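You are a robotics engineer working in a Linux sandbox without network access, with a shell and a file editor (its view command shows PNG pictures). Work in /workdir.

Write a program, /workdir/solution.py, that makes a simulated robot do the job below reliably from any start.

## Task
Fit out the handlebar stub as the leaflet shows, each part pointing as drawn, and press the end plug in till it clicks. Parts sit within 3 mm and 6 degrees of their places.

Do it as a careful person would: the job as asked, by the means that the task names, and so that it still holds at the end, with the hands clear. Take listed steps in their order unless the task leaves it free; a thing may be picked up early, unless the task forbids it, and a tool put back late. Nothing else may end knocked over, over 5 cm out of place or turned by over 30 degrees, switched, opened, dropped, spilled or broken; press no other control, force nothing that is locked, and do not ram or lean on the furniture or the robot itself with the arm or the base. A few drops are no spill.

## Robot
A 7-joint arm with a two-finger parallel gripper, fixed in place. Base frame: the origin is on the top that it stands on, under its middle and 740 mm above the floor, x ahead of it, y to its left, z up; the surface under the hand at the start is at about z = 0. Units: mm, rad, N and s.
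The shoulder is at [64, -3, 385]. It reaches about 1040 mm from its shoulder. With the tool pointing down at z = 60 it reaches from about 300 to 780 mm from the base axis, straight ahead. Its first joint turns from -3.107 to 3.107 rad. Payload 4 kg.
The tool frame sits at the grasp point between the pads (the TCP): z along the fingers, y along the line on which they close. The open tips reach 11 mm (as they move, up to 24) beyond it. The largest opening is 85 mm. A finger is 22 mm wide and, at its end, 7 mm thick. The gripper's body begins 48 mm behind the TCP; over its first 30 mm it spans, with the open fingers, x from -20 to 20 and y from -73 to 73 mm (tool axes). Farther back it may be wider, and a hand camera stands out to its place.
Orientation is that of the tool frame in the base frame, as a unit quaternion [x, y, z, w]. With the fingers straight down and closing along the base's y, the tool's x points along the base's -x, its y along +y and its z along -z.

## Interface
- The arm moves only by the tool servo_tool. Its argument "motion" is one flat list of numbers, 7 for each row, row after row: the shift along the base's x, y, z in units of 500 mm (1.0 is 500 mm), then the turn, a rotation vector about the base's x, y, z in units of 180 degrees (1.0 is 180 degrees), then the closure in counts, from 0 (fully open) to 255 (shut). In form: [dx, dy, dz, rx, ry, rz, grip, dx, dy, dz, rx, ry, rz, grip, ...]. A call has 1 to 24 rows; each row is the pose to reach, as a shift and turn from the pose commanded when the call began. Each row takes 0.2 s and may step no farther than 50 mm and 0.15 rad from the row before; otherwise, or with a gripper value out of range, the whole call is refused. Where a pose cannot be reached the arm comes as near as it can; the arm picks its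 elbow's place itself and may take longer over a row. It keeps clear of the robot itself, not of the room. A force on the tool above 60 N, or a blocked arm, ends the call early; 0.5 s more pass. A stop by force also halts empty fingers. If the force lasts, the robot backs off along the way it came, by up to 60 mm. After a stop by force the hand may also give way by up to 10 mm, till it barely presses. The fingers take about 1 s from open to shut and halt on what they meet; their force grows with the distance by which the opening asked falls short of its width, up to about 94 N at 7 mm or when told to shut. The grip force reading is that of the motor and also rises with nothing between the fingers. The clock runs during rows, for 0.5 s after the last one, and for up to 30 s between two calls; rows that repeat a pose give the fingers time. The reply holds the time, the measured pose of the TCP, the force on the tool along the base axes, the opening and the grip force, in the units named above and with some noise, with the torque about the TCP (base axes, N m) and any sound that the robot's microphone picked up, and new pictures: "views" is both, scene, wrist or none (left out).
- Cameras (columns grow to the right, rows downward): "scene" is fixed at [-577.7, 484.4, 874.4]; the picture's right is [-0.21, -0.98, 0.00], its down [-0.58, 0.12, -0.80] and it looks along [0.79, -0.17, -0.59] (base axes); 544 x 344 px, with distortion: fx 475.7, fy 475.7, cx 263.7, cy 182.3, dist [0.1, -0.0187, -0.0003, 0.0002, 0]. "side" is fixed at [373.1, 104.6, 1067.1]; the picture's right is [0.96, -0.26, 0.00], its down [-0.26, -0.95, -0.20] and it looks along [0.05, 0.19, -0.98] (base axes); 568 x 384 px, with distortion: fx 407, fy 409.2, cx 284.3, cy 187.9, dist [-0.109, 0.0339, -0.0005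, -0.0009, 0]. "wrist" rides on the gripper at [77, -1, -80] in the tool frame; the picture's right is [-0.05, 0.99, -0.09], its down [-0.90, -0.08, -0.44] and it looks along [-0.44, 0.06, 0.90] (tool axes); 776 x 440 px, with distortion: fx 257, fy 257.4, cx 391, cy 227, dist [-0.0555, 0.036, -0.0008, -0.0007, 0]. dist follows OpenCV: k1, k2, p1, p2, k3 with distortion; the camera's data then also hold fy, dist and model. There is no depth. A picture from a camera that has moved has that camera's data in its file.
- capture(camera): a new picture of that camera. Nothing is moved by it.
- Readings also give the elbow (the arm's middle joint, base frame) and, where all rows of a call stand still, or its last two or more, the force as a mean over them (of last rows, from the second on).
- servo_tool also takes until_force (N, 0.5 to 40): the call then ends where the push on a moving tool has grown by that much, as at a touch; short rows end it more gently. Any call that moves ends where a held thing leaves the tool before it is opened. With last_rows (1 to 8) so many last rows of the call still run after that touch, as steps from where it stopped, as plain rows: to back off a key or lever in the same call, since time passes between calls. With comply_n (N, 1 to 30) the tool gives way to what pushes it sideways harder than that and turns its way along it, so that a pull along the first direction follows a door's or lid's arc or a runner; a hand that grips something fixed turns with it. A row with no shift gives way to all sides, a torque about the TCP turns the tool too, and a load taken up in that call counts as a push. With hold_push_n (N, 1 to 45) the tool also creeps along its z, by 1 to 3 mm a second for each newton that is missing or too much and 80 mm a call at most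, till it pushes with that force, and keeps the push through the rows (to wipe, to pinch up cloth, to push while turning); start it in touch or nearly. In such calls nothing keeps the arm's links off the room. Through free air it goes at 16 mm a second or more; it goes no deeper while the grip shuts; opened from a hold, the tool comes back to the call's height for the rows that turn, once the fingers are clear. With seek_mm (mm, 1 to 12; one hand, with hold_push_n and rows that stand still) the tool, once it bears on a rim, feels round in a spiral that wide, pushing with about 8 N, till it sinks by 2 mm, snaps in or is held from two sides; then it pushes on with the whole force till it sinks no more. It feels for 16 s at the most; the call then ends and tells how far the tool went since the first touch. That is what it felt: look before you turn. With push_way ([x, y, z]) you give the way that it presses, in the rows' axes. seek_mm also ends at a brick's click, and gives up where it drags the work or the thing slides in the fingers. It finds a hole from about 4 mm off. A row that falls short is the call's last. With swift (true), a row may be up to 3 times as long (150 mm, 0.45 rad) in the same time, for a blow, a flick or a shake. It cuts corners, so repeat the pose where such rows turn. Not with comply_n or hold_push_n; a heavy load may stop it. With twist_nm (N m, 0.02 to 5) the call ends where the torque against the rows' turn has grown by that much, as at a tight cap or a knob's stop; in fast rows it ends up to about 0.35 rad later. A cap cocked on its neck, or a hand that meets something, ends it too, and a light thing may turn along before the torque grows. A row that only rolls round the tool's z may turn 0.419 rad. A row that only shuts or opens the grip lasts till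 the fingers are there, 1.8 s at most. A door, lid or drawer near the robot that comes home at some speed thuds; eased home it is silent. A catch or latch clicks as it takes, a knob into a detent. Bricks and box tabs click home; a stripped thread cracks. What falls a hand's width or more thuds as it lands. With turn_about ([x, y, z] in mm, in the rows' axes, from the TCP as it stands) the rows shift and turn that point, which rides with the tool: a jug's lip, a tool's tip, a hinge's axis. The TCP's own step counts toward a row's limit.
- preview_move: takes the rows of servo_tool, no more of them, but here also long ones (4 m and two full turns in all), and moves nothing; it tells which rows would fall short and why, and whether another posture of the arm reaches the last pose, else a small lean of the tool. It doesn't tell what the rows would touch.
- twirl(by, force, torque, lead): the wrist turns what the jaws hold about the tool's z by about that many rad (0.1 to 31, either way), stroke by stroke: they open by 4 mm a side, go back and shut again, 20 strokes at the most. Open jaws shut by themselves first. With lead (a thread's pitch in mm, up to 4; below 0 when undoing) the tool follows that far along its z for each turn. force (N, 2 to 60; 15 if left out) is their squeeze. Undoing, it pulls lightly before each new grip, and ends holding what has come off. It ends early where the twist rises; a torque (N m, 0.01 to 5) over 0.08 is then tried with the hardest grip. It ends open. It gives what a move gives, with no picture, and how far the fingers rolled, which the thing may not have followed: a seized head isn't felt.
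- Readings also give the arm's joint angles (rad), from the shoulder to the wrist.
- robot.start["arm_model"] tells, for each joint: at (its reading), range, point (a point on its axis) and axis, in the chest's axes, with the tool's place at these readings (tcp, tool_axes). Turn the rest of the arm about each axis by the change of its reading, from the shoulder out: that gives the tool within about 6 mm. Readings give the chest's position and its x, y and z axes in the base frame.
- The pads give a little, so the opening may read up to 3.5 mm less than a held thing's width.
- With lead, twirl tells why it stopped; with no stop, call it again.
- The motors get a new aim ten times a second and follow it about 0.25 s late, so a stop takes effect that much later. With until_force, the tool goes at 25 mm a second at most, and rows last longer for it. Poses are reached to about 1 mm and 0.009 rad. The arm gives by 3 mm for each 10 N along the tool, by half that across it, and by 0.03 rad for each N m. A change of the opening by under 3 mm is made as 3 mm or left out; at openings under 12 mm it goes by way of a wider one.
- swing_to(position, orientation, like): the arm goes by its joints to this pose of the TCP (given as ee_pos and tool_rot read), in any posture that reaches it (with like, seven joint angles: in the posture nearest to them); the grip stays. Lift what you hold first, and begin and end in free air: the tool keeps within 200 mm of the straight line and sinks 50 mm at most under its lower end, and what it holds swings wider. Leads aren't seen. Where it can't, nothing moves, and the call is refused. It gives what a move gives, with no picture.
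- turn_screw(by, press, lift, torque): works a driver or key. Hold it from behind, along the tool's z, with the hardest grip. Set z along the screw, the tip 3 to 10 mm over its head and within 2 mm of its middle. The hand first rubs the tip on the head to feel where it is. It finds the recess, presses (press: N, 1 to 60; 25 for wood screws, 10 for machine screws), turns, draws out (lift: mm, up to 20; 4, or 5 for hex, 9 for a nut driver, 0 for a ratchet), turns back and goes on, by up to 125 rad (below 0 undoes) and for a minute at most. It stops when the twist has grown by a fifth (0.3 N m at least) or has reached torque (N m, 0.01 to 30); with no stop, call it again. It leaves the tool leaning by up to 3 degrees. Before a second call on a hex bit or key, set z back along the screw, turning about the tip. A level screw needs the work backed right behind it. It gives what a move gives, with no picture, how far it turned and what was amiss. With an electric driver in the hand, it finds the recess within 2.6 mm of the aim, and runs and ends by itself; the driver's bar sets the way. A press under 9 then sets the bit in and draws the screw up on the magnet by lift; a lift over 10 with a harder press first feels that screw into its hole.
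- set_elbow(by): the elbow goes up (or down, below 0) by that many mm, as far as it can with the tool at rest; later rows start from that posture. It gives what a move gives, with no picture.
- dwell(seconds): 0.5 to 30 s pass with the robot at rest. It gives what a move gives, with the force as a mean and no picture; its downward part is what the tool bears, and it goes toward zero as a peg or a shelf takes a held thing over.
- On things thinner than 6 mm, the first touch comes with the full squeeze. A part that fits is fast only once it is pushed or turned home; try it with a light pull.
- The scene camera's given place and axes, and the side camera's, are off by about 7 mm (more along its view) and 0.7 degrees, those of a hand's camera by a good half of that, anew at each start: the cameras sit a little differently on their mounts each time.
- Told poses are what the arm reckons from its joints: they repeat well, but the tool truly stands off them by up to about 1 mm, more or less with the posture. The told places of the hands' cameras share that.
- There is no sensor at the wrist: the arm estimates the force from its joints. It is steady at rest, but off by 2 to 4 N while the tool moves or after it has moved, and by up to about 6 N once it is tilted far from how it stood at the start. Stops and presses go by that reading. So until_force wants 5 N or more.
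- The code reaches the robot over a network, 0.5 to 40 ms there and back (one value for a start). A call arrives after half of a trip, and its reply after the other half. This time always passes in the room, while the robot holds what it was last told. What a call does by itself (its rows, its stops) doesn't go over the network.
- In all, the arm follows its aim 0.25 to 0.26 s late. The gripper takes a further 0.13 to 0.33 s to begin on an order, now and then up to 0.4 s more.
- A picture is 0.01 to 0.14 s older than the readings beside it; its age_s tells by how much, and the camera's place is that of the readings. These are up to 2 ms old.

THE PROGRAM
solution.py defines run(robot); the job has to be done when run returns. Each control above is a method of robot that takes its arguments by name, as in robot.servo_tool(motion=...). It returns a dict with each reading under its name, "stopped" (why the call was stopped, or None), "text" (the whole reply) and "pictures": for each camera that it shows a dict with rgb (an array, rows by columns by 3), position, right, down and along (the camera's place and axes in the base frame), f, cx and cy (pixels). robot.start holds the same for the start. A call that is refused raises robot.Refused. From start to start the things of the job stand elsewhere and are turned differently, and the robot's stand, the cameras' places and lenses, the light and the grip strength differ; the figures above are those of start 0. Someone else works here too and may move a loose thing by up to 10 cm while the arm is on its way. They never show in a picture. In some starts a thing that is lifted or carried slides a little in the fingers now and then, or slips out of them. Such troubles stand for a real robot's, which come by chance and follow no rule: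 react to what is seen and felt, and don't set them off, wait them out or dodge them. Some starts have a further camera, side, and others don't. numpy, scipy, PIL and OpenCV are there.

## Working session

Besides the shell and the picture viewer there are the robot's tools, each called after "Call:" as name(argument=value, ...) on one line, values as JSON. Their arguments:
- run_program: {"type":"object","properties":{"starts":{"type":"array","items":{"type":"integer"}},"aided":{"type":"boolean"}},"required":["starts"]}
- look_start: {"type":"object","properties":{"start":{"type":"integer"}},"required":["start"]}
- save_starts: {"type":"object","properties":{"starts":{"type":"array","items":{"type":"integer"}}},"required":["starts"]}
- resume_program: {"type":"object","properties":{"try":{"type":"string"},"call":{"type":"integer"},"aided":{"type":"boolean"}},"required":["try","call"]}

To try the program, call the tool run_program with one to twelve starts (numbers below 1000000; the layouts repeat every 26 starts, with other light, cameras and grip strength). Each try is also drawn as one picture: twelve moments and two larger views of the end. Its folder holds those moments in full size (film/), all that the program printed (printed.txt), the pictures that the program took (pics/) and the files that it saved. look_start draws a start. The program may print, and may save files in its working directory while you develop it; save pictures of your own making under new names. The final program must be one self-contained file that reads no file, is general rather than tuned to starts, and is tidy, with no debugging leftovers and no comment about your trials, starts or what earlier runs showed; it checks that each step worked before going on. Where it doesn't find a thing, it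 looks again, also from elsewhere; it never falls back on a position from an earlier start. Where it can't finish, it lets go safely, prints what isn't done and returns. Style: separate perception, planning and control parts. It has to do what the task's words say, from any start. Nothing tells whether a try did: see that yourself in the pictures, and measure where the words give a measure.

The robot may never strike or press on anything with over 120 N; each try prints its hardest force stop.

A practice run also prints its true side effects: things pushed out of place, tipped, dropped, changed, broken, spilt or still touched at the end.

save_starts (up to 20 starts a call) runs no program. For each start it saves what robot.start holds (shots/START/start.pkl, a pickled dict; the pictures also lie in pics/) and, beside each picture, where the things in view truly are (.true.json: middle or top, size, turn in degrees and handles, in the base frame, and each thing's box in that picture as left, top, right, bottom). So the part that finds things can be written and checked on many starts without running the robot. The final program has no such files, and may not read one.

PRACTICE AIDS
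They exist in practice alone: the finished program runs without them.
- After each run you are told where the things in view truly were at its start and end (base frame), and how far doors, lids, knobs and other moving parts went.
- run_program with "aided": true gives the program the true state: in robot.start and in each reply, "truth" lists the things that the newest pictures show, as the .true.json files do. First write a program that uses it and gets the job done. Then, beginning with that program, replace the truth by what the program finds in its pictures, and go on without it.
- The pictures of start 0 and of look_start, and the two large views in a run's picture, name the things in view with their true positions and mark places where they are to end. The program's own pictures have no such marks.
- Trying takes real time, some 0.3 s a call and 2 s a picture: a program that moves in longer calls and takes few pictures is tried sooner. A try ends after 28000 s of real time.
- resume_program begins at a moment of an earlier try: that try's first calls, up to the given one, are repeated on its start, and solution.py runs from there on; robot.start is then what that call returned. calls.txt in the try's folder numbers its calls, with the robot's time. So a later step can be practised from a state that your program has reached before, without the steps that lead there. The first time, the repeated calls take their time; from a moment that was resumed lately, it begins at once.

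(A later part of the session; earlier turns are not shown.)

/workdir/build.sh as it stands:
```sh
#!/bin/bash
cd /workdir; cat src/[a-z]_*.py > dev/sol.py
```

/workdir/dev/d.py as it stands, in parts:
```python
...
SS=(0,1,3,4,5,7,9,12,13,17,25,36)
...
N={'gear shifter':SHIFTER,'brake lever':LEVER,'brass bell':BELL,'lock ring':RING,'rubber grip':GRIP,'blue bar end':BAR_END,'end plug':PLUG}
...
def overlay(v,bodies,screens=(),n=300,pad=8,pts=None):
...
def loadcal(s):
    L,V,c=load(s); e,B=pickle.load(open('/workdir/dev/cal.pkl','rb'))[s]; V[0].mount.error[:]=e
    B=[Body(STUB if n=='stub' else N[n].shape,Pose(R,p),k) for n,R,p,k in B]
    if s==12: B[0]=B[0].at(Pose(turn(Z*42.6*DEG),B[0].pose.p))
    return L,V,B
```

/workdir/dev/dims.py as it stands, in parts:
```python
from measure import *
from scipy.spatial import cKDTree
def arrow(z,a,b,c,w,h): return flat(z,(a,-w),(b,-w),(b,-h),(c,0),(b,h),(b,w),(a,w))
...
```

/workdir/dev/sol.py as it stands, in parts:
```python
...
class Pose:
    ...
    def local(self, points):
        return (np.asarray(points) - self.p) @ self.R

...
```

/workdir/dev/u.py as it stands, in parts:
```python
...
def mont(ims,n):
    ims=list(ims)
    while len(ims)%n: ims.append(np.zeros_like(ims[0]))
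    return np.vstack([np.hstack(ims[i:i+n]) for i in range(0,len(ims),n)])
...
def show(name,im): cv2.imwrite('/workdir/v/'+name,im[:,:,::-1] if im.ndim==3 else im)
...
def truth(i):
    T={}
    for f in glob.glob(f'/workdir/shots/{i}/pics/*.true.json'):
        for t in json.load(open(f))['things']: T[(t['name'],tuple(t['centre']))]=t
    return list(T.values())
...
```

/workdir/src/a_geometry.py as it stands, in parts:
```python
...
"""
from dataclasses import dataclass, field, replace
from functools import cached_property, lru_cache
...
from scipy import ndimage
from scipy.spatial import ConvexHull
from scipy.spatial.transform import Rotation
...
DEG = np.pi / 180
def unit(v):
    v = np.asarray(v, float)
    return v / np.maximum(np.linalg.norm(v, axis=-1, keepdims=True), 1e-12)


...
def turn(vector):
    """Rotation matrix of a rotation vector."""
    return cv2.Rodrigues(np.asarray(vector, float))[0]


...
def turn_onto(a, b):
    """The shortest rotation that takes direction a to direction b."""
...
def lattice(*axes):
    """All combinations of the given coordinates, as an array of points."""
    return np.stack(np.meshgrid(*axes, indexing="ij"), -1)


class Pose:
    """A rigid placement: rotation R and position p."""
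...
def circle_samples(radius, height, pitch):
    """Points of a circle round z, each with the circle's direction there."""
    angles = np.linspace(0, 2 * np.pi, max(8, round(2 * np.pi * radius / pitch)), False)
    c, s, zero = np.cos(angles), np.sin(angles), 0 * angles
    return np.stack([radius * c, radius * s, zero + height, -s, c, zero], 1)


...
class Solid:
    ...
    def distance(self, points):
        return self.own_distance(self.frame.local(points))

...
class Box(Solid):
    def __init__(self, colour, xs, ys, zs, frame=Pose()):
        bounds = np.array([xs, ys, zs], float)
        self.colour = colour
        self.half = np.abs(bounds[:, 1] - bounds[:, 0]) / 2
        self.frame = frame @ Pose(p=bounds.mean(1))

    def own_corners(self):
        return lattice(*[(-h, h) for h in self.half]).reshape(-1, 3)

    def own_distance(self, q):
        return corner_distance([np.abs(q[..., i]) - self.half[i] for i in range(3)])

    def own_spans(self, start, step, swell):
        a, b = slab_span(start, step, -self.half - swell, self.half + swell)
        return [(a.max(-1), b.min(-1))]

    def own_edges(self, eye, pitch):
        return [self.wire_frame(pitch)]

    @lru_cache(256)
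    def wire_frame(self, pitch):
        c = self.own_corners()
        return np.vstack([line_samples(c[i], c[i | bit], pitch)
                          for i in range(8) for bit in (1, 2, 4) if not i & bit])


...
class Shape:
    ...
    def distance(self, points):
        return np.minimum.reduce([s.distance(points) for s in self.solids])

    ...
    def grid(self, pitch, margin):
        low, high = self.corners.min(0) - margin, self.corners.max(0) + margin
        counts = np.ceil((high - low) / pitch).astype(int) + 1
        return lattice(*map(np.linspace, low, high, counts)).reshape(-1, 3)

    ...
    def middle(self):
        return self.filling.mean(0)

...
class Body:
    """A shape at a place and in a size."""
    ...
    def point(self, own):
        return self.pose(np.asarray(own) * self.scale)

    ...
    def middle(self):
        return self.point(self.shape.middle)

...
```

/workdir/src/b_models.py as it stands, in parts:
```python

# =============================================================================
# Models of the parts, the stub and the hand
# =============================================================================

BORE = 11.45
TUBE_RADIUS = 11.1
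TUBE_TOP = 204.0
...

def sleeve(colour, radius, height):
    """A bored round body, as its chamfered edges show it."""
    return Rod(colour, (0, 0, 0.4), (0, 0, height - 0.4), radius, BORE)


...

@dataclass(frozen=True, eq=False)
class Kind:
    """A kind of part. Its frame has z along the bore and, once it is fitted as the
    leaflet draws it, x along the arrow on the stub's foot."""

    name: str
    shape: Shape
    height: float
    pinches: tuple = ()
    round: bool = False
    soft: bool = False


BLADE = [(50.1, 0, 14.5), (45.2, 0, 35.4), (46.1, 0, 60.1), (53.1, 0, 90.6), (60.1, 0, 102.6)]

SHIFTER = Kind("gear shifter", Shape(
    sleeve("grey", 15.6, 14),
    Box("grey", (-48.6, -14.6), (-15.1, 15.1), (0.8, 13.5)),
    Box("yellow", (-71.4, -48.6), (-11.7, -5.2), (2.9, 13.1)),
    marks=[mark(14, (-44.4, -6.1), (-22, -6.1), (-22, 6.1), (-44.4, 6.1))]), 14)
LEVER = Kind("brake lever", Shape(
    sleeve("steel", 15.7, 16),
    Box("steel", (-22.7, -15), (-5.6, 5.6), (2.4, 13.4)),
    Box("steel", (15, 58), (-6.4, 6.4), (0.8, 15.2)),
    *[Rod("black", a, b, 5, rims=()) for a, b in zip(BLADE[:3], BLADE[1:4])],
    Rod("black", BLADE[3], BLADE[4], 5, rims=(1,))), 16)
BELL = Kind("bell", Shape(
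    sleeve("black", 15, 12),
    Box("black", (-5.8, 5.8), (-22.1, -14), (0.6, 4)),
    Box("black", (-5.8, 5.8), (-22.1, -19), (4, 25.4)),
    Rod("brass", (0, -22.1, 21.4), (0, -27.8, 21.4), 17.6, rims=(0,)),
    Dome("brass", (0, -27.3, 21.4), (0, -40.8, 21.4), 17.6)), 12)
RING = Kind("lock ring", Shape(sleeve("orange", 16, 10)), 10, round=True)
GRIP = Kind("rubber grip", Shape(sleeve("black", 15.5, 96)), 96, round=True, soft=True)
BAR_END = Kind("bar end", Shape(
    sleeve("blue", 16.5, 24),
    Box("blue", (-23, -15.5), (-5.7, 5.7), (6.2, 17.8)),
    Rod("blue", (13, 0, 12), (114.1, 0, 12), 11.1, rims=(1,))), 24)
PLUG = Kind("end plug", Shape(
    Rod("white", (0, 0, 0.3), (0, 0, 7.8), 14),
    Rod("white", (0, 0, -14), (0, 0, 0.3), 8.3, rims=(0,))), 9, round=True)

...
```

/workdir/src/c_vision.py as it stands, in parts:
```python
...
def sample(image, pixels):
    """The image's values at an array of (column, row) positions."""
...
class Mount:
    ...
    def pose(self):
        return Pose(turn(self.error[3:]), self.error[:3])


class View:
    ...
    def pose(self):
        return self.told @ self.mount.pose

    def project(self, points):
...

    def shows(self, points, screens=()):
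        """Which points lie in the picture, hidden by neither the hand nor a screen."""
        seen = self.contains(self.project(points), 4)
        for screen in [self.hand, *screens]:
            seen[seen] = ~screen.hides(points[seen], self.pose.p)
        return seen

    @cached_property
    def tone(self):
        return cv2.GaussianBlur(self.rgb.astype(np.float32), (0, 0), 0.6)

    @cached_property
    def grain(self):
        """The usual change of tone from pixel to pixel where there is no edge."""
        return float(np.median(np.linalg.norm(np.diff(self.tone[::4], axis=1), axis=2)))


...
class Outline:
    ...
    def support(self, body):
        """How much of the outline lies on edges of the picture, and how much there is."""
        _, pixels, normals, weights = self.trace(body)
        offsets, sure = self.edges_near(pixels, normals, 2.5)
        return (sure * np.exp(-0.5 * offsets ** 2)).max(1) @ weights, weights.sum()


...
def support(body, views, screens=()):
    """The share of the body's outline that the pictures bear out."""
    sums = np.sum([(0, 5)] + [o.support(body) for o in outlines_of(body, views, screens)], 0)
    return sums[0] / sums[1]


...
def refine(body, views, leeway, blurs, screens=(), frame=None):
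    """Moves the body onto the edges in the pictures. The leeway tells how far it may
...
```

View /workdir/v/a.png

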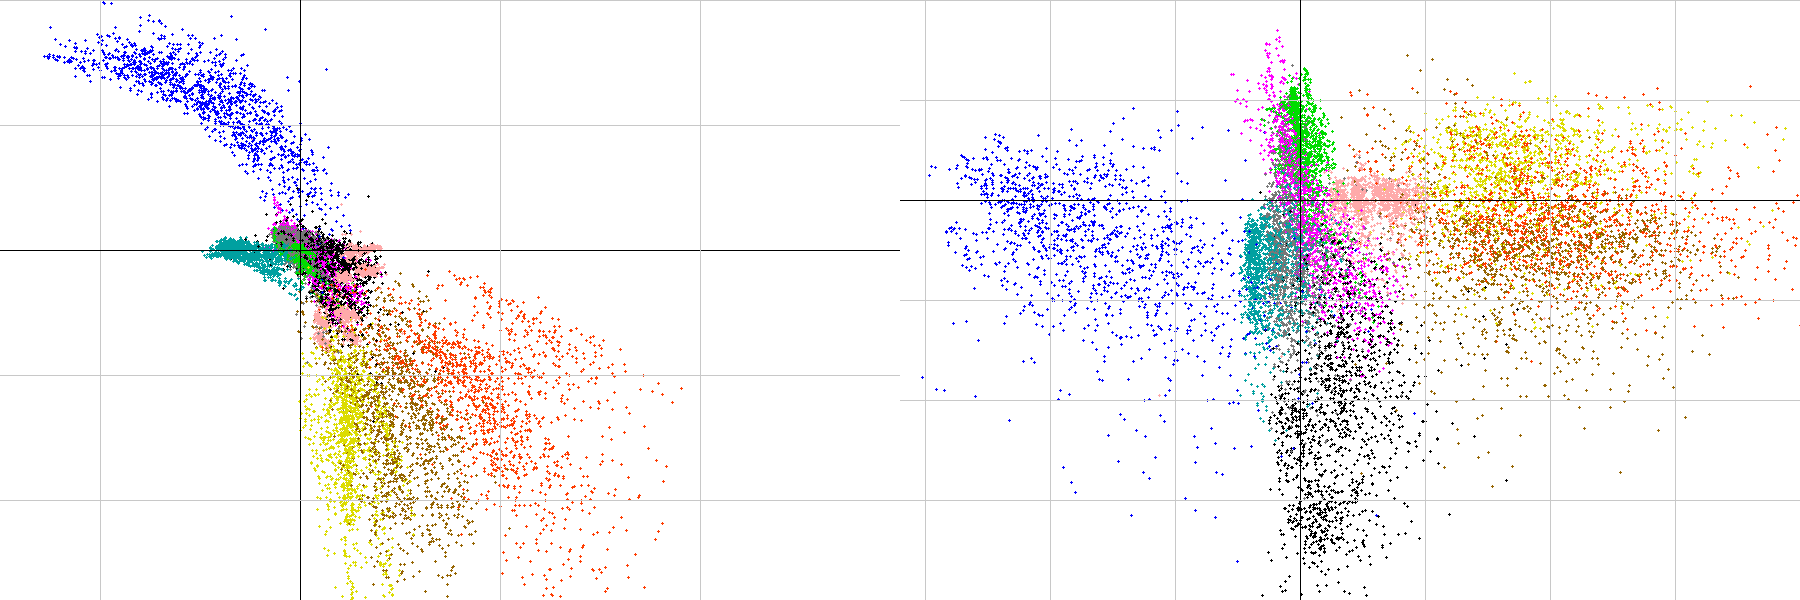

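```bash
cd /workdir && python - <<'E'
s=open('src/a_geometry.py').read()
old=s[s.index('    @lru_cache(256)\n    def skin('):s.index('@dataclass(frozen=True, eq=False)\nclass Body')]
s=s.replace(old,'''    def normals(self, points):
        return unit(np.stack([self.distance(points + 0.05 * e) - self.distance(points - 0.05 * e)
                              for e in (X, Y, Z)], 1))

    @lru_cache(256)
    def skin(self, pitch):
        """Points on the surface, about a pitch apart."""
        points = self.grid(pitch, pitch / 4)
        depth = self.distance(points)
        shell = (depth > -0.3 * pitch) & (depth < 0.7 * pitch)
        return points[shell] - depth[shell, None] * self.normals(points[shell])

    @cached_property
    def paint(self):
        """For each colour, points and normals of the surface that has it."""
        points = self.skin(3.5)
        nearest = np.argmin([s.distance(points) for s in self.solids], 0)
        colours = np.array([self.solids[i].colour for i in nearest], object)
        for mark in np.float32(self.marks):
            colours[[abs(z - mark[0, 2]) < 1 and cv2.pointPolygonTest(mark[:, :2], (x, y), False) > 0
                     for x, y, z in points]] = "white"
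        return {c: (points[colours == c], self.normals(points[colours == c]))
                for c in sorted(set(colours))}


''')
open('src/a_geometry.py','w').write(s)

s=open('src/b_models.py').read()
s=s.replace('''    soft: bool = False

''','''    soft: bool = False
    reversible: bool = False

    @cached_property
    def rests(self):
        """The turns in which it can lie on a level top, the upright one first."""
        ups = unit(lattice(*[np.arange(-12, 13)] * 3).reshape(-1, 3))
        ups = ups[(np.abs(ups).max(1) > 0) & ((ups[:, 1] == 0) | (not self.round))]
        heights = ((self.shape.middle - self.shape.corners) @ ups.T).max(0)
        lower = np.array([near[heights[near].argmin()]
                          for near in cKDTree(ups).query_ball_point(ups, 0.25)])
        for _ in range(5):
            lower = lower[lower]
        found = [Z]
        for index, count in Counter(lower).most_common():
            up = np.where((self.round, False, self.reversible), np.abs(ups[index]), ups[index])
            if count > 0.015 * len(ups) and max(up @ other for other in found) < 0.95:
                found.append(up)
        return [turn_onto(up, Z) for up in found]

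''')
s=s.replace('10, round=True)','10, round=True, reversible=True)').replace('soft=True)','soft=True, reversible=True)').replace('rims=(1,))), 24)','rims=(1,))), 24, reversible=True)')
s=s.replace('''

def sleeve(''','''
# Logarithms of red over green and blue over green against white paper, and of the
# brightness against the top: the usual values, then their spreads.
COLOURS = {
    "teal": ((-0.15, 0.0, -0.3), (0.07, 0.08, 0.35)),
    "steel": ((0.02, 0.0, 0.0), (0.07, 0.1, 0.6)),
    "grey": ((-0.01, 0.02, -0.27), (0.05, 0.08, 0.3)),
    "white": ((-0.01, -0.01, 0.35), (0.05, 0.07, 0.25)),
    "black": ((0.06, -0.04, -1.3), (0.12, 0.18, 0.45)),
    "yellow": ((0.13, -0.85, 0.12), (0.1, 0.3, 0.3)),
    "brass": ((0.26, -0.75, -0.3), (0.13, 0.3, 0.45)),
    "orange": ((0.52, -0.6, -0.1), (0.18, 0.35, 0.4)),
    "blue": ((-0.25, 0.68, -0.2), (0.25, 0.26, 0.5)),
}


def sleeve(''',1)
open('src/b_models.py','w').write(s)
s=open('src/a_geometry.py').read()
s=s.replace('from dataclasses','from collections import Counter\nfrom dataclasses').replace('import ConvexHull','import cKDTree')
open('src/a_geometry.py','w').write(s)

s=open('src/c_vision.py').read()
s=s.replace('''    @cached_property
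    def tone(self):''','''    def mask(self, bodies):
        """The pixels that the hand and the bodies cover."""
        covered = np.zeros(self.rgb.shape[:2], np.uint8)
        for body in [self.hand, *bodies]:
            for solid in body.shape.solids:
                corners = np.clip(self.project(body.point(solid.corners)), -9000, 9000)
                cv2.fillConvexPoly(covered, cv2.convexHull(np.int32(corners)), 1)
        return cv2.dilate(covered, np.ones((5, 5))) > 0

    @cached_property
    def tone(self):''')
open('src/c_vision.py','w').write(s)

s=open('src/d_find.py').read()
s='''

# =============================================================================
# Perception: finding things by their colours
# =============================================================================
'''+s[1:]+'''

def tints(tone):
    logs = np.log(tone + 8)
    return np.stack([logs[..., 0] - logs[..., 1], logs[..., 2] - logs[..., 1], logs.max(-1)], -1)


class Palette:
    """How the hand's camera sees the top and white paper, and so all other colours."""

    def __init__(self, views, stub_foot):
        around = stub_foot + np.vstack([circle_samples(r, 0, 5)[:, :3] for r in (75, 100, 125)])
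        self.top = np.median(np.vstack([tints(sample(v.tone, v.project(around[v.shows(around)])))
                                        for v in views]), 0)
        others = np.vstack([tints(v.tone[::4, ::4]).reshape(-1, 3) for v in views])
        others = others[(np.linalg.norm((others - self.top)[:, :2], axis=1) > 0.1)
                        & (others[:, 2] < np.log(250))]
        self.white = np.median(others[others[:, 2] > np.percentile(others[:, 2], 75)], 0)

    @lru_cache(12)
    def read(self, view):
        """Each pixel's colour in the terms of COLOURS, and how surely it is the bare top."""
        colour = tints(view.tone)
        unlike = cv2.GaussianBlur(colour - self.top, (0, 0), 0.8)[..., :2] / np.float32((0.07, 0.1))
        bare = 1 / (1 + (unlike ** 2).sum(2) ** 3)
        weight = bare * (colour[..., 2] > self.top[2] - 0.9)
        light, amount = (cv2.blur(cv2.blur(layer, (61, 61)), (61, 61))
                         for layer in (weight * colour[..., 2], weight))
        colour[..., :2] -= self.white[:2]
        colour[..., 2] = np.maximum(colour[..., 2] - (light + 0.01 * self.top[2]) / (amount + 0.01), -1.5)
        return colour, bare / (1 + ((colour[..., 2] + 0.13) / 0.45) ** 8)

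    @lru_cache(40)
    def evidence(self, view, name):
        """Per pixel: 1 where it has the named colour, -1 where it is the bare top."""
        colour, bare = self.read(view)
        usual, spread = np.float32(COLOURS[name])
        likeness = np.minimum(2 * np.exp(-0.5 * (((colour - usual) / spread) ** 2).sum(2)), 1)
        return (1 - bare) * (1.3 * likeness - 0.3) - bare * (0.3 if name == "steel" else 1)


class Search:
    """Looks for one shape in some views, beside bodies that are known."""

    def __init__(self, shape, scale, views, palette, known=()):
        self.shape, self.scale, self.views, self.known = shape, scale, views, known
        self.open = [np.pad(~view.mask(known)[1:-1, 1:-1], 1).astype(np.float32) for view in views]
        self.evidence = [{name: palette.evidence(view, name) * unmasked for name in shape.paint}
                         for view, unmasked in zip(views, self.open)]

    def seeds(self, places, allowed, count):
        """Those of a grid of places round which the shape's colours gather most."""
        seen = sum(sample(o, v.project(places)) for v, o in zip(self.views, self.open))
        pitch, score = places[1, 0, 0] - places[0, 0, 0], allowed * 1.0
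        for name in self.shape.paint:
            total = sum(sample(e[name], v.project(places)) for v, e in zip(self.views, self.evidence))
            score *= 0.01 + ndimage.gaussian_filter(np.maximum(total / (seen + 0.5), 0), 12 / pitch)
        peaks = (score == ndimage.maximum_filter(score, round(40 / pitch))) & allowed
        return places[peaks][np.argsort(-score[peaks])[:count]]

    def weigh(self, turns, middles):
        """The colours' evidence for each place of the middle and each turn, and its bound."""
        total, bound, centre = 0, 0, middles.mean(0)
        for view, evidence, unmasked in zip(self.views, self.evidence, self.open):
            shifts = np.float32(view.project(middles) - view.project(centre))
            for name, (points, normals) in self.shape.paint.items():
                facing = np.maximum(unit(view.pose.p - centre) @ turns @ normals.T, 0)
                used = facing.max(0) > 0.15
                arms = (points[used] - self.shape.middle) * self.scale
                pixels = np.float32(view.project(centre + arms @ turns.transpose(0, 2, 1)))
                found = sample(evidence[name], pixels + shifts[:, None, None])
                total += np.einsum("ptk,tk->pt", found, np.float32(facing[:, used]))
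                bound += (sample(unmasked, pixels) * facing[:, used]).sum(1)
        return total, bound

    def guesses(self, seeds, level, rests, yaws):
        """Bodies that lie on the top near the seeds, the best in colour first."""
        found = []
        for rest in rests:
            turns = np.array([turn(Z * yaw) @ rest for yaw in yaws])
            height = level + ((self.shape.middle - self.shape.corners) @ rest[2]).max() * self.scale
            for x, y, _ in seeds:
                span = np.arange(-24, 25, 4)
                middles = lattice(x + span, y + span, [height]).reshape(-1, 3)
                total, _ = self.weigh(turns, middles)
                best = total.max(0)
                for k in np.flatnonzero(best >= ndimage.maximum_filter(best, 7, mode="wrap")):
                    origin = middles[total[:, k].argmax()] - turns[k] @ self.shape.middle * self.scale
                    found.append((best[k], Body(self.shape, Pose(turns[k], origin), self.scale)))
        found.sort(key=lambda guess: -guess[0])
        return [body for total, body in found if total > 0.5 * abs(found[0][0])]

    def merit(self, body):
        """How well colours and edges bear the body out, from 0 to 1."""
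        total, bound = self.weigh(body.pose.R[None], body.middle[None])
        return np.sqrt(max(total.item() / (bound.item() + 3), 0) * support(body, self.views, self.known))
'''
open('src/d_find.py','w').write(s)
E
./build.sh
cat > dev/t7.py <<'E'
from d import *
for k in N.values(): t0=time.time(); print(k.name,[r[2].round(2).tolist() for r in k.rests],k.shape.middle.round(1),round(time.time()-t0,2))
for s in SS:
    L,V,B=loadcal(s); t0=time.time(); stub=B[0]
    pal=Palette(V,stub.pose.p)
    span=np.arange(-480,481,5); places=lattice(span,span,[8.])[:,:,0]+stub.pose.p
    bare=np.max([sample(pal.read(v)[1]*np.pad(~v.mask([])[1:-1,1:-1],1),v.project(places)) for v in V],0)>.5
    lab,_=ndimage.label(ndimage.binary_opening(bare,iterations=2)); bare=lab==np.bincount(lab.ravel())[1:].argmax()+1
    allowed=ndimage.binary_closing(bare,iterations=8)
    known=[stub]; print(s,end=': ')
    for kind in (BAR_END,RING,RING,GRIP,SHIFTER,BELL,LEVER,PLUG):
        S=Search(kind.shape,stub.scale,V,pal,list(known))
        seeds=S.seeds(places,allowed,5)
        G=S.guesses(seeds,stub.pose.p[2],kind.rests[:1],[0] if kind.round else np.arange(24)*15*DEG)[:4]
        G=[refine(g,V,[5,5,0,0,0,0 if kind.round else .2],[2.5,1.5,1],known) for g in G]; M=[S.merit(g) for g in G]
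        g=G[np.argmax(M)]; known.append(g)
        t=min([b for b in B if b.shape is kind.shape],key=lambda b:np.linalg.norm(b.pose.p-g.pose.p))
        wrong=[m for m,x in zip(M,G) if min(np.abs(b.corners-x.corners).max() if not kind.round else np.abs(b.pose.p-x.pose.p).max() for b in B if b.shape is kind.shape)>8]
        print(kind.name[-4:],np.linalg.norm(seeds[:,:2]-t.middle[:2],axis=1).argmin(),'%.1f %.2f/%.2f'%(np.linalg.norm(t.pose.p-g.pose.p),max(M),max(wrong+[0])),end=' | ')
    print(round(time.time()-t0,1))
E
python dev/t7.py
```

```text
gear shifter [[0.0, 0.0, 1.0], [0.0, 0.0, -1.0], [0.0, 1.0, 0.0], [0.0, -1.0, 0.0]] [-26.2  -0.6   7.1] 0.6
brake lever [[0.0, 0.0, 1.0], [-0.16, -0.99, 0.0], [-0.16, 0.99, 0.0], [-1.0, 0.0, 0.08], [0.76, 0.0, -0.65]] [29.6 -0.  24.8] 0.54
bell [[0.0, 0.0, 1.0], [0.0, 0.41, 0.91], [-0.07, -0.59, -0.81]] [  0.  -23.4  18.1] 0.53
lock ring [[0.0, 0.0, 1.0], [1.0, 0.0, 0.0]] [ 0. -0.  5.] 0.01
rubber grip [[0.0, 0.0, 1.0], [1.0, 0.0, 0.0]] [ 0.  0. 48.] 0.01
bar end [[0.0, 0.0, 1.0], [-0.08, -0.92, 0.38], [-0.08, 0.92, 0.38], [-0.07, 0.55, 0.83], [-0.07, -0.55, 0.83]] [49.6  0.  12. ] 0.53
end plug [[0.0, 0.0, 1.0], [0.0, 0.0, -1.0], [0.93, 0.0, 0.37]] [-0.   0.  -0.2] 0.01
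0:  end 1 0.4 0.65/0.38 | ring 0 0.4 0.71/0.00 | ring 0 0.4 0.69/0.00 | grip 0 0.4 0.74/0.13 | Traceback (most recent call last):
  File "/workdir/dev/t7.py", line 12, in <module>
    S=Search(kind.shape,stub.scale,V,pal,list(known))
  File "/workdir/dev/sol.py", line 822, in __init__
    self.evidence = [{name: palette.evidence(view, name) * unmasked for name in shape.paint}
                                                                                ^^^^^^^^^^^
    val = self.func(instance)
  File "/workdir/dev/sol.py", line 338, in paint
    colours[[abs(z - mark[0, 2]) < 1 and cv2.pointPolygonTest(mark[:, :2], (x, y), False) > 0
                                         ~~~~~~~~~~~~~~~~~~~~^^^^^^^^^^^^^^^^^^^^^^^^^^^^
cv2.error: OpenCV(4.12.0) /io/opencv/modules/imgproc/src/geometry.cpp:105: error: (-215:Assertion failed) total >= 0 && (depth == CV_32S || depth == CV_32F) in function 'pointPolygonTest'
```

```bash
cd /workdir && python - <<'E'
s=open('src/b_models.py').read()
old=s[s.index('    reversible: bool = False\n'):s.index('BLADE = ')]
s=s.replace(old,'''    reversible: bool = False
    fallen: tuple = ()

    @property
    def rests(self):
        """The turns in which it can lie on a level top, the upright one first."""
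        return [turn_onto(unit(up), Z) for up in (Z, *self.fallen)]


''')
s=s.replace('(-44.4, 6.1))]), 14)','(-44.4, 6.1))]), 14, fallen=(-Z, Y, -Y))')
s=s.replace('rims=(1,))), 16)','rims=(1,))), 16, fallen=((-0.16, 1, 0), (-0.16, -1, 0)))')
s=s.replace('17.6)), 12)','17.6)), 12, fallen=((0, 0.41, 0.91), (0, -0.59, -0.81), (1, -0.1, 0), (-1, -0.1, 0)))')
s=s.replace('10, round=True, reversible=True)','10, round=True, reversible=True, fallen=(X,))').replace('soft=True, reversible=True)','soft=True, reversible=True, fallen=(X,))').replace('24, reversible=True)','24, reversible=True, fallen=((-0.05, 1, 0),))').replace('9, round=True)','9, round=True, fallen=(-Z, (0.93, 0, 0.37), X))')
open('src/b_models.py','w').write(s)
s=open('src/a_geometry.py').read()
s=s.replace('from collections import Counter\n','').replace('pointPolygonTest(mark[:, :2],','pointPolygonTest(mark[:, :2].copy(),')
open('src/a_geometry.py','w').write(s)
E
./build.sh; sed -i '2d' dev/t7.py; python dev/t7.py
```

```text
0:  end 1 0.4 0.65/0.38 | ring 0 0.4 0.71/0.00 | ring 0 0.4 0.69/0.00 | grip 0 0.4 0.74/0.13 | fter 0 0.4 0.59/0.23 | bell 0 0.4 0.48/0.26 | ever 1 561.6 0.21/0.21 | plug 0 278.5 0.39/0.39 | 8.9
1:  end 0 0.5 0.72/0.41 | ring 0 0.5 0.61/0.00 | ring 1 0.4 0.57/0.00 | grip 0 0.4 0.87/0.00 | fter 0 0.4 0.65/0.00 | bell 0 0.4 0.61/0.00 | ever 4 680.4 0.33/0.33 | plug 0 158.0 0.43/0.43 | 7.8
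3:  end 1 0.6 0.68/0.36 | ring 0 0.4 0.70/0.00 | ring 0 0.4 0.68/0.00 | grip 0 0.4 0.80/0.12 | fter 0 0.5 0.58/0.19 | bell 0 0.4 0.61/0.00 | ever 4 481.8 0.23/0.23 | plug 0 134.7 0.43/0.43 | 8.3
4:  end 1 0.4 0.69/0.42 | ring 0 0.4 0.63/0.00 | ring 0 0.4 0.51/0.00 | grip 0 0.5 0.77/0.00 | fter 0 0.4 0.61/0.15 | bell 0 0.5 0.51/0.18 | ever 4 391.8 0.23/0.23 | plug 2 259.1 0.43/0.43 | 9.0
5:  end 0 0.5 0.71/0.43 | ring 0 0.4 0.74/0.00 | ring 0 0.4 0.71/0.00 | grip 0 0.4 0.76/0.11 | fter 0 0.4 0.57/0.24 | bell 0 0.5 0.53/0.19 | ever 0 441.0 0.26/0.26 | plug 3 194.7 0.33/0.33 | 8.9
7:  end 0 0.4 0.68/0.42 | ring 0 0.5 0.72/0.00 | ring 0 0.5 0.67/0.00 | grip 0 240.4 0.23/0.23 | fter 0 0.4 0.56/0.27 | bell 0 0.4 0.61/0.23 | ever 3 529.0 0.24/0.24 | plug 0 296.8 0.41/0.41 | 9.5
9:  end 1 0.5 0.68/0.45 | ring 0 0.5 0.77/0.00 | ring 0 0.4 0.67/0.00 | grip 0 0.4 0.71/0.20 | fter 0 0.6 0.55/0.22 | bell 0 0.4 0.49/0.00 | ever 4 615.6 0.27/0.27 | plug 1 311.1 0.44/0.44 | 9.1
12:  end 0 0.5 0.61/0.36 | ring 0 0.4 0.73/0.00 | ring 0 0.5 0.71/0.00 | grip 0 0.4 0.84/0.24 | fter 0 301.4 0.29/0.29 | bell 0 0.4 0.55/0.23 | ever 2 337.4 0.24/0.24 | plug 4 474.8 0.42/0.42 | 8.7
13:  end 0 0.4 0.71/0.44 | ring 1 0.5 0.70/0.00 | ring 0 0.5 0.69/0.00 | grip 0 0.4 0.81/0.20 | fter 0 0.5 0.60/0.00 | bell 0 0.4 0.65/0.00 | ever 1 525.1 0.21/0.21 | plug 2 365.8 0.45/0.45 | 8.2
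17:  end 0 0.4 0.70/0.46 | ring 0 0.4 0.56/0.00 | ring 0 0.4 0.55/0.00 | grip 1 0.4 0.77/0.19 | fter 0 0.5 0.53/0.17 | bell 0 0.4 0.44/0.15 | ever 2 452.9 0.24/0.24 | plug 0 254.4 0.42/0.42 | 9.2
25:  end 1 0.4 0.69/0.47 | ring 0 0.4 0.69/0.00 | ring 0 0.4 0.68/0.00 | grip 0 0.4 0.70/0.25 | fter 0 0.4 0.56/0.24 | bell 0 0.4 0.49/0.16 | ever 3 437.7 0.26/0.26 | plug 0 168.5 0.48/0.48 | 8.6
36:  end 1 0.5 0.71/0.44 | ring 0 0.4 0.72/0.00 | ring 0 0.4 0.70/0.00 | grip 0 0.4 0.73/0.00 | fter 0 0.4 0.56/0.18 | bell 0 0.5 0.48/0.16 | ever 0 411.4 0.22/0.22 | plug 0 501.7 0.32/0.32 | 9.1
```

```bash
cd /workdir && python - <<'E'
s=open('src/d_find.py').read()
s=s.replace('''        self.open = [np.pad(~view.mask(known)[1:-1, 1:-1], 1).astype(np.float32) for view in views]
''','''        width = np.ptp(shape.corners, axis=0).min() + 40
        self.open = [np.float32(~view.mask(known) & ~palette.bulk(view, width)) for view in views]
''')
s=s.replace('''    @lru_cache(40)
''','''    def bulk(self, view, width):
        """The pixels of things that are wider than this in every way."""
        size = round(width * view.focus[0] / max(view.pose.p[2], 100)) | 1
        covered = np.uint8(cv2.blur(self.read(view)[1], (9, 9)) < 0.7)
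        return cv2.morphologyEx(covered, cv2.MORPH_OPEN, np.ones((size, size), np.uint8)) > 0

    @lru_cache(40)
''')
s=s.replace("height = level + ((","height = level + 0.3 + ((")
open('src/d_find.py','w').write(s)
s=open('src/c_vision.py').read()
s=s.replace("return cv2.dilate(covered, np.ones((5, 5))) > 0","return cv2.dilate(covered, np.ones((5, 5)), borderValue=1) > 0")
open('src/c_vision.py','w').write(s)
E
./build.sh; python dev/t7.py
cat > dev/t8.py <<'E'
from d import *
ims=[]
for s,j in ((7,3),(12,7),(9,2),(36,4),(5,1),(25,7)):
    L,V,B=loadcal(s); pal=Palette(V,B[0].pose.p); v=V[j]
    vis=np.uint8(np.stack([pal.read(v)[1]*255,pal.read(v)[1]*255,pal.bulk(v,55)*150],2)); vis[v.mask([])]=(90,0,0)
    ims+=[cv2.resize(x,None,fx=.6,fy=.6,interpolation=cv2.INTER_AREA) for x in (v.rgb,vis)]
show('a.png',mont(ims,4))
E
python dev/t8.py
```

```text
0:  end 1 0.1 0.65/0.38 | ring 0 0.1 0.72/0.00 | ring 0 0.1 0.69/0.00 | grip 0 0.1 0.74/0.00 | fter 0 0.2 0.60/0.00 | bell 0 0.1 0.48/0.25 | ever 4 0.1 0.51/0.00 | plug 1 0.1 0.76/0.00 | 8.6
1:  end 0 0.2 0.72/0.41 | ring 0 0.2 0.61/0.00 | ring 1 0.1 0.57/0.00 | grip 0 0.1 0.87/0.00 | fter 0 0.1 0.65/0.00 | bell 0 0.2 0.61/0.00 | ever 2 0.2 0.57/0.00 | plug 1 0.3 0.74/0.00 | 7.8
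3:  end 1 0.3 0.68/0.36 | ring 0 0.1 0.71/0.00 | ring 0 0.1 0.68/0.00 | grip 0 0.1 0.80/0.00 | fter 0 0.1 0.58/0.00 | bell 0 0.1 0.61/0.00 | ever 3 4.2 0.59/0.34 | plug 1 275.6 0.43/0.43 | 8.3
4:  end 1 0.2 0.69/0.42 | ring 0 0.1 0.63/0.00 | ring 0 0.1 0.51/0.00 | grip 0 0.3 0.77/0.00 | fter 0 0.2 0.62/0.00 | bell 0 0.2 0.50/0.00 | ever 0 0.1 0.65/0.00 | plug 0 0.4 0.76/0.00 | 7.9
5:  end 1 0.2 0.72/0.43 | ring 0 0.2 0.74/0.00 | ring 0 0.1 0.71/0.00 | grip 0 0.1 0.75/0.00 | fter 0 0.1 0.56/0.00 | bell 0 0.1 0.53/0.00 | ever 1 0.1 0.61/0.00 | plug 0 0.3 0.75/0.00 | 8.4
7:  end 0 0.1 0.68/0.41 | ring 0 0.1 0.72/0.00 | ring 0 0.1 0.67/0.00 | grip 0 0.1 0.79/0.00 | fter 0 0.3 0.56/0.00 | bell 0 0.2 0.61/0.00 | ever 2 0.1 0.64/0.00 | plug 0 0.2 0.71/0.00 | 8.4
9:  end 1 0.3 0.68/0.45 | ring 0 0.2 0.77/0.00 | ring 0 0.1 0.67/0.00 | grip 0 0.1 0.71/0.00 | fter 0 0.3 0.54/0.00 | bell 0 0.2 0.49/0.00 | ever 2 0.4 0.56/0.00 | plug 0 0.3 0.76/0.00 | 8.6
12:  end 0 0.1 0.61/0.36 | ring 0 0.1 0.73/0.00 | ring 0 0.2 0.72/0.00 | grip 0 0.1 0.83/0.00 | fter 0 0.1 0.58/0.00 | bell 0 0.1 0.55/0.00 | ever 0 0.1 0.69/0.00 | plug 0 1.1 0.66/0.00 | 8.1
13:  end 0 0.3 0.71/0.44 | ring 1 0.2 0.70/0.00 | ring 0 0.1 0.69/0.00 | grip 0 0.1 0.81/0.00 | fter 0 0.3 0.60/0.00 | bell 0 0.1 0.65/0.00 | ever 1 0.2 0.57/0.00 | plug 0 0.3 0.74/0.00 | 7.8
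17:  end 0 0.2 0.70/0.46 | ring 0 0.2 0.56/0.00 | ring 0 0.1 0.55/0.00 | grip 0 0.1 0.77/0.00 | fter 0 0.2 0.54/0.00 | bell 0 0.1 0.44/0.00 | ever 4 314.2 0.29/0.29 | plug 1 0.1 0.77/0.00 | 8.6
25:  end 0 0.1 0.69/0.47 | ring 0 0.1 0.69/0.00 | ring 0 0.1 0.68/0.00 | grip 0 0.1 0.70/0.00 | fter 0 0.1 0.56/0.00 | bell 0 0.2 0.49/0.00 | ever 2 0.2 0.58/0.00 | plug 0 0.3 0.80/0.00 | 7.8
36:  end 1 0.2 0.71/0.43 | ring 0 0.2 0.72/0.00 | ring 0 0.1 0.70/0.00 | grip 0 0.1 0.73/0.00 | fter 0 0.1 0.56/0.00 | bell 0 0.2 0.47/0.00 | ever 1 0.3 0.53/0.00 | plug 0 0.4 0.79/0.00 | 8.0
```

View /workdir/v/a.png

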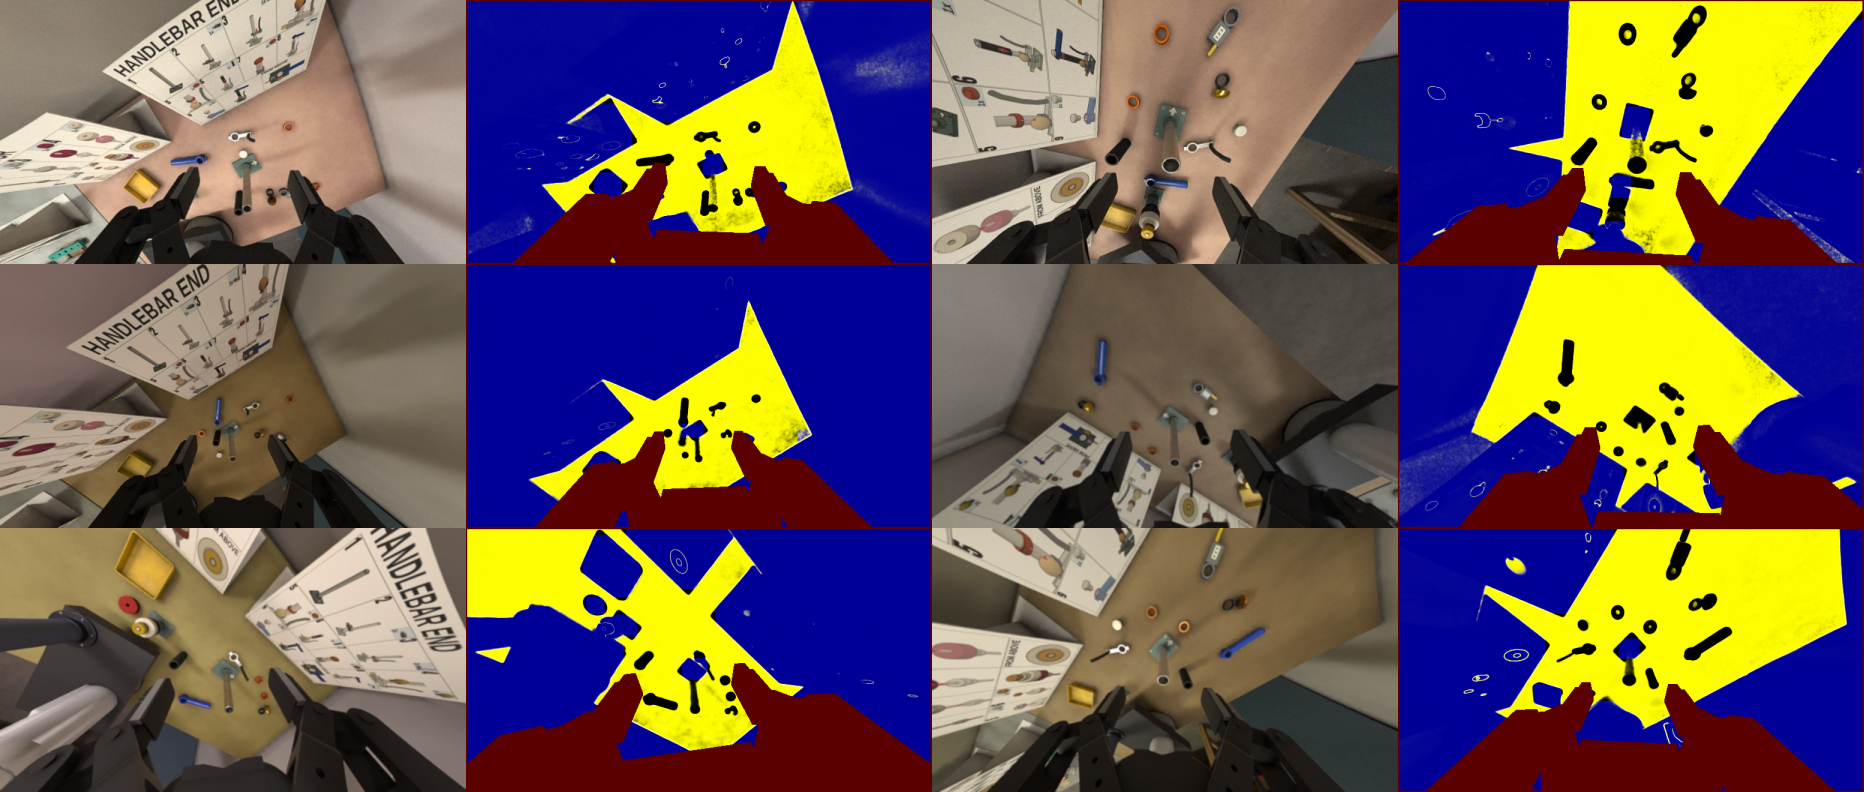

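```bash
cd /workdir && python - <<'E'
s=open('src/d_find.py').read()
s=s.replace("total / (seen + 0.5)","total / (seen + len(self.views) / 2)")
s=s.replace('''        return cv2.morphologyEx(covered, cv2.MORPH_OPEN, np.ones((size, size), np.uint8)) > 0''','''        depth = cv2.distanceTransform(covered, cv2.DIST_L2, 5)
        return cv2.distanceTransform(np.uint8(depth < radius), cv2.DIST_L2, 5) < radius + 2''').replace("size = round(width * view.focus[0] / max(view.pose.p[2], 100)) | 1","radius = width / 2 * view.focus[0] / max(view.pose.p[2], 100)")
open('src/d_find.py','w').write(s)
E
./build.sh; python dev/t7.py | cut -c 95-
cat > dev/t8.py <<'E'
from d import *
L,V,B=loadcal(3); print([ (t['name'],t['centre'],t['size']) for t in truth(3) if 'plug' in t['name']],B[0].pose.p)
p=[b for b in B if b.shape is PLUG.shape][0]
show('a.jpg',mont([overlay(v,[p],pad=40) for v in V],5))
E
python dev/t8.py
```

```text
 fter 0 0.2 0.60/0.00 | bell 0 0.1 0.48/0.00 | ever 1 0.1 0.51/0.00 | plug 0 0.1 0.76/0.00 | 8.1
 fter 0 0.1 0.65/0.00 | bell 0 0.2 0.61/0.00 | ever 0 0.2 0.57/0.00 | plug 0 0.3 0.74/0.00 | 8.0
 fter 0 0.1 0.58/0.00 | bell 0 0.1 0.61/0.00 | ever 1 4.2 0.59/0.32 | plug 1 27.5 0.72/0.72 | 8.2
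 fter 0 0.2 0.62/0.00 | bell 0 0.2 0.50/0.00 | ever 0 0.1 0.65/0.00 | plug 0 0.4 0.76/0.00 | 7.9
 fter 0 0.1 0.54/0.00 | bell 0 0.1 0.53/0.00 | ever 0 0.1 0.58/0.00 | plug 0 0.3 0.75/0.00 | 7.9
 fter 0 0.3 0.57/0.00 | bell 0 0.2 0.61/0.00 | ever 0 0.1 0.64/0.00 | plug 0 0.2 0.71/0.00 | 7.6
 fter 0 0.3 0.54/0.00 | bell 0 0.2 0.49/0.00 | ever 1 0.4 0.56/0.00 | plug 0 0.3 0.76/0.00 | 8.0
| fter 0 0.1 0.59/0.00 | bell 0 0.1 0.55/0.00 | ever 0 0.1 0.69/0.00 | plug 0 1.2 0.67/0.00 | 8.0
| fter 0 0.3 0.60/0.00 | bell 0 0.1 0.65/0.00 | ever 0 0.2 0.57/0.00 | plug 0 0.3 0.74/0.00 | 7.9
| fter 0 0.2 0.54/0.00 | bell 0 0.1 0.44/0.00 | ever 3 0.2 0.52/0.42 | plug 0 0.1 0.77/0.00 | 8.3
| fter 0 0.1 0.56/0.00 | bell 0 0.2 0.49/0.00 | ever 0 0.2 0.59/0.00 | plug 0 0.3 0.80/0.00 | 8.1
| fter 0 0.1 0.57/0.00 | bell 0 0.2 0.47/0.00 | ever 0 0.3 0.53/0.00 | plug 0 0.4 0.79/0.00 | 7.9
[('end plug', [467.0, 348.0, 7.0], [30.0, 30.0, 25.0])] [452.54574486 262.7199908   -5.30321749]
```

View /workdir/v/a.jpg

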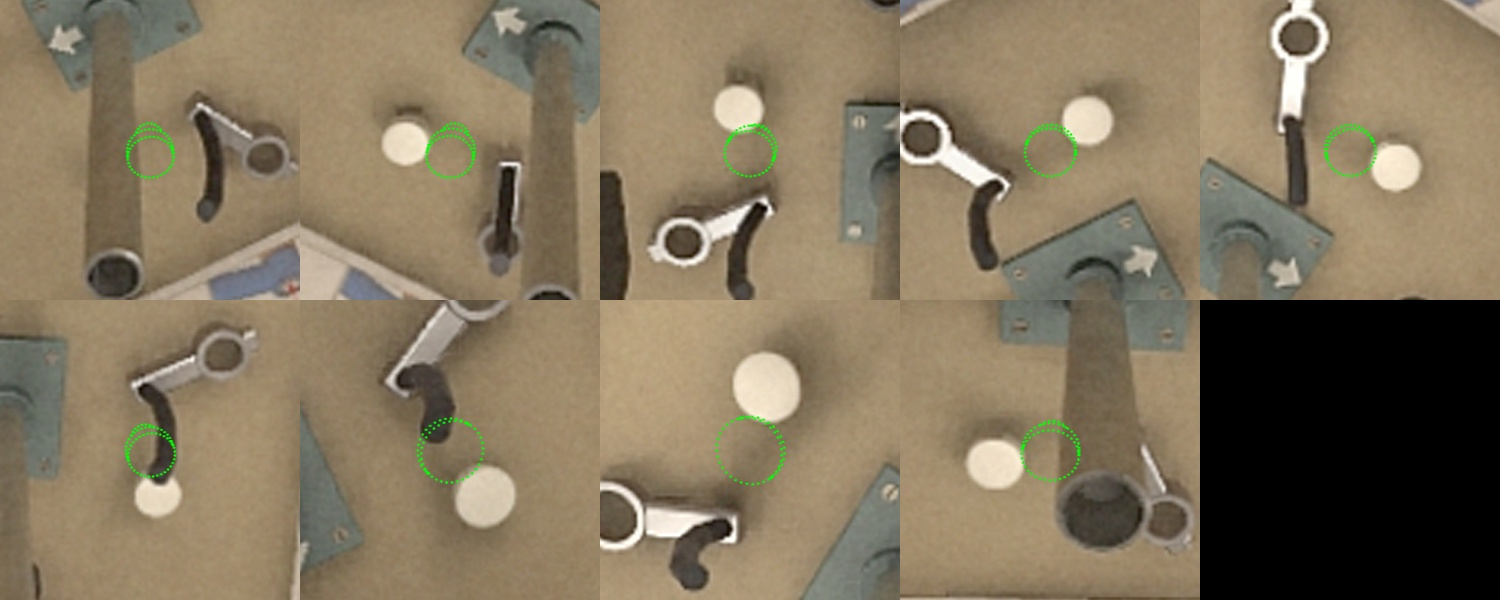

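```bash
cd /workdir && cat > src/e_relief.py <<'E'


class Relief:
    """A height map round the stub. Room is free where the bare top was seen through it."""

    PITCH, LAYER, SLOPE = 6, 10, 1.5

    def __init__(self, stub_foot):
        span = np.arange(-540, 541, self.PITCH)
        self.cells = lattice(span, span, np.arange(0, 300, self.LAYER)) + stub_foot
        self.places = self.cells[:, :, 0]
        self.free = np.zeros(self.cells.shape[:3], bool)
        self.nearby = np.linalg.norm(self.places - stub_foot, axis=2) < 430

    def carve(self, view, palette):
        bare = ndimage.binary_opening((palette.read(view)[1] > 0.5) & ~view.mask([]), iterations=2)
        patches = ndimage.label(bare)[0]
        bare &= np.bincount(patches.ravel())[patches] > 2500
        unknown = ~self.free[:, :, 0]
        self.free[unknown] |= sample(np.float32(bare), view.project(self.cells[unknown])) > 0.9

    def index(self, points):
        steps = np.rint((points[..., :2] - self.places[0, 0, :2]) / self.PITCH).astype(int)
        return tuple(np.moveaxis(np.clip(steps, 0, len(self.places) - 1), -1, 0))

    def depth_in(self, region):
        return ndimage.distance_transform_edt(region, self.PITCH)

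    @property
    def top(self):
        """Where the top is, with the small things that stand on it."""
        return self.depth_in(self.depth_in(~self.free[:, :, 0]) < 75) > 75

    def heights(self, bodies):
        """How high all but the given bodies may rise. Large things nearby slope away
        like the leaflet; farther off they may be walls."""
        clear = ndimage.minimum_filter1d(self.free, 5, origin=-2, mode="nearest")
        heights = np.where(clear.any(2), clear.argmax(2) * self.LAYER, 600.0) * ~self.free[:, :, 0]
        ramp = 12 + self.SLOPE * self.depth_in(~self.top)
        heights = np.where(~self.top & self.nearby, np.minimum(heights, ramp), heights)
        others = np.ones(heights.shape, bool)
        for body in bodies:
            others[self.index(body.point(body.shape.skin(4)))] = False
        heights[self.depth_in(others) < 13] = 0
        heights *= ndimage.binary_opening(heights > 0, np.ones((4, 4)))
        return np.where(heights > 0, heights + self.places[0, 0, 2], -np.inf)
E
./build.sh
cat > dev/t9.py <<'E'
from d import *
ims=[]
sift=cv2.SIFT_create(contrastThreshold=0.02)
for s in SS:
    L,V,B=loadcal(s); t0=time.time(); stub=B[0]
    pal=Palette(V,stub.pose.p); R=Relief(stub.pose.p)
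    for v in V: R.carve(v,pal)
    H=R.heights(B); t1=time.time()-t0
    F=[sift.detectAndCompute(v.rgb,np.uint8(~v.mask([]))) for v in V]; P=[]
    def rays(v,uv):
        K=np.array([[v.focus[0],0,v.centre[0]],[0,v.focus[1],v.centre[1]],[0,0,1]]); n=cv2.undistortPointsIter(np.array(uv).reshape(-1,1,2),K,v.lens,None,None,(3,30,1e-8))[:,0]
        return unit(np.c_[n,np.ones(len(n))]@v.pose.R.T)
    for i in range(9):
        for j in range(i):
            m=[a for a,b in cv2.BFMatcher().knnMatch(F[i][1],F[j][1],2) if a.distance<0.7*b.distance]
            if not m: continue
            a=rays(V[i],[F[i][0][x.queryIdx].pt for x in m]); b=rays(V[j],[F[j][0][x.trainIdx].pt for x in m]); d=V[j].pose.p-V[i].pose.p; n=np.cross(a,b)
            t=(np.cross(d,b)*n).sum(1)/(n*n).sum(1); ok=(np.abs(unit(n)@d)<1.5)&(t>50)&(t<900); P.append((V[i].pose.p+a*t[:,None])[ok])
    P=np.vstack(P); Q=stub.pose.local(P); k=(Q[:,1]>120)&(Q[:,2]>8)&(Q[:,2]<300)&(Q[:,0]>-120)&(Q[:,0]<400); Q=Q[k]
    best=max((np.linalg.lstsq(np.c_[Q[i,:2],np.ones(3)],Q[i,2],rcond=None)[0] for i in np.random.randint(0,len(Q),(300,3))),key=lambda c:(np.abs(np.c_[Q[:,:2],np.ones(len(Q))]@c-Q[:,2])<3).sum())
    D=R.depth_in(R.top)
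    print(s,round(t1,1),len(Q),'slope',best[:2].round(2),'front',round(-best[2]/best[1]),'min edge dist',[int(D[R.index(b.corners)].min()) for b in B])
    im=cv2.applyColorMap(np.uint8(np.clip(H,0,340)*.75),cv2.COLORMAP_TURBO)[:,:,::-1].copy()
    for b in B: im[R.index(b.point(b.shape.skin(4)))]=255
    ims.append(cv2.resize(np.rot90(im),(362,362),interpolation=cv2.INTER_NEAREST))
show('a.png',mont(ims,4))
E
python dev/t9.py
```

```text
0 1.0 634 slope [0.01 1.7 ] front 202 min edge dist [177, 232, 59, 96, 193, 163, 192, 225, 126]
1 0.9 443 slope [0.02 1.72] front 209 min edge dist [180, 150, 174, 138, 166, 215, 246, 186, 96]
3 0.9 549 slope [-0.05  1.71] front 181 min edge dist [156, 90, 45, 157, 252, 187, 240, 126, 90]
4 0.8 695 slope [0.03 1.72] front 218 min edge dist [192, 139, 165, 144, 212, 84, 240, 216, 252]
5 0.9 638 slope [-0.01  1.75] front 205 min edge dist [174, 127, 126, 214, 138, 102, 177, 147, 90]
7 0.9 497 slope [-0.03  1.71] front 211 min edge dist [182, 168, 78, 192, 132, 141, 156, 69, 150]
9 0.9 533 slope [0.07 1.73] front 217 min edge dist [192, 174, 162, 270, 228, 191, 177, 60, 267]
12 0.9 612 slope [-0.01  1.73] front 200 min edge dist [174, 207, 233, 258, 118, 89, 80, 178, 169]
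13 0.9 441 slope [-0.01  1.73] front 207 min edge dist [182, 110, 118, 169, 212, 166, 212, 165, 229]
17 0.9 491 slope [0.03 1.71] front 181 min edge dist [158, 204, 232, 216, 88, 135, 126, 162, 201]
25 0.9 396 slope [-0.01  1.71] front 212 min edge dist [182, 114, 106, 243, 100, 215, 198, 204, 51]
36 0.7 616 slope [0.03 1.7 ] front 202 min edge dist [175, 222, 81, 51, 42, 240, 90, 162, 245]
```

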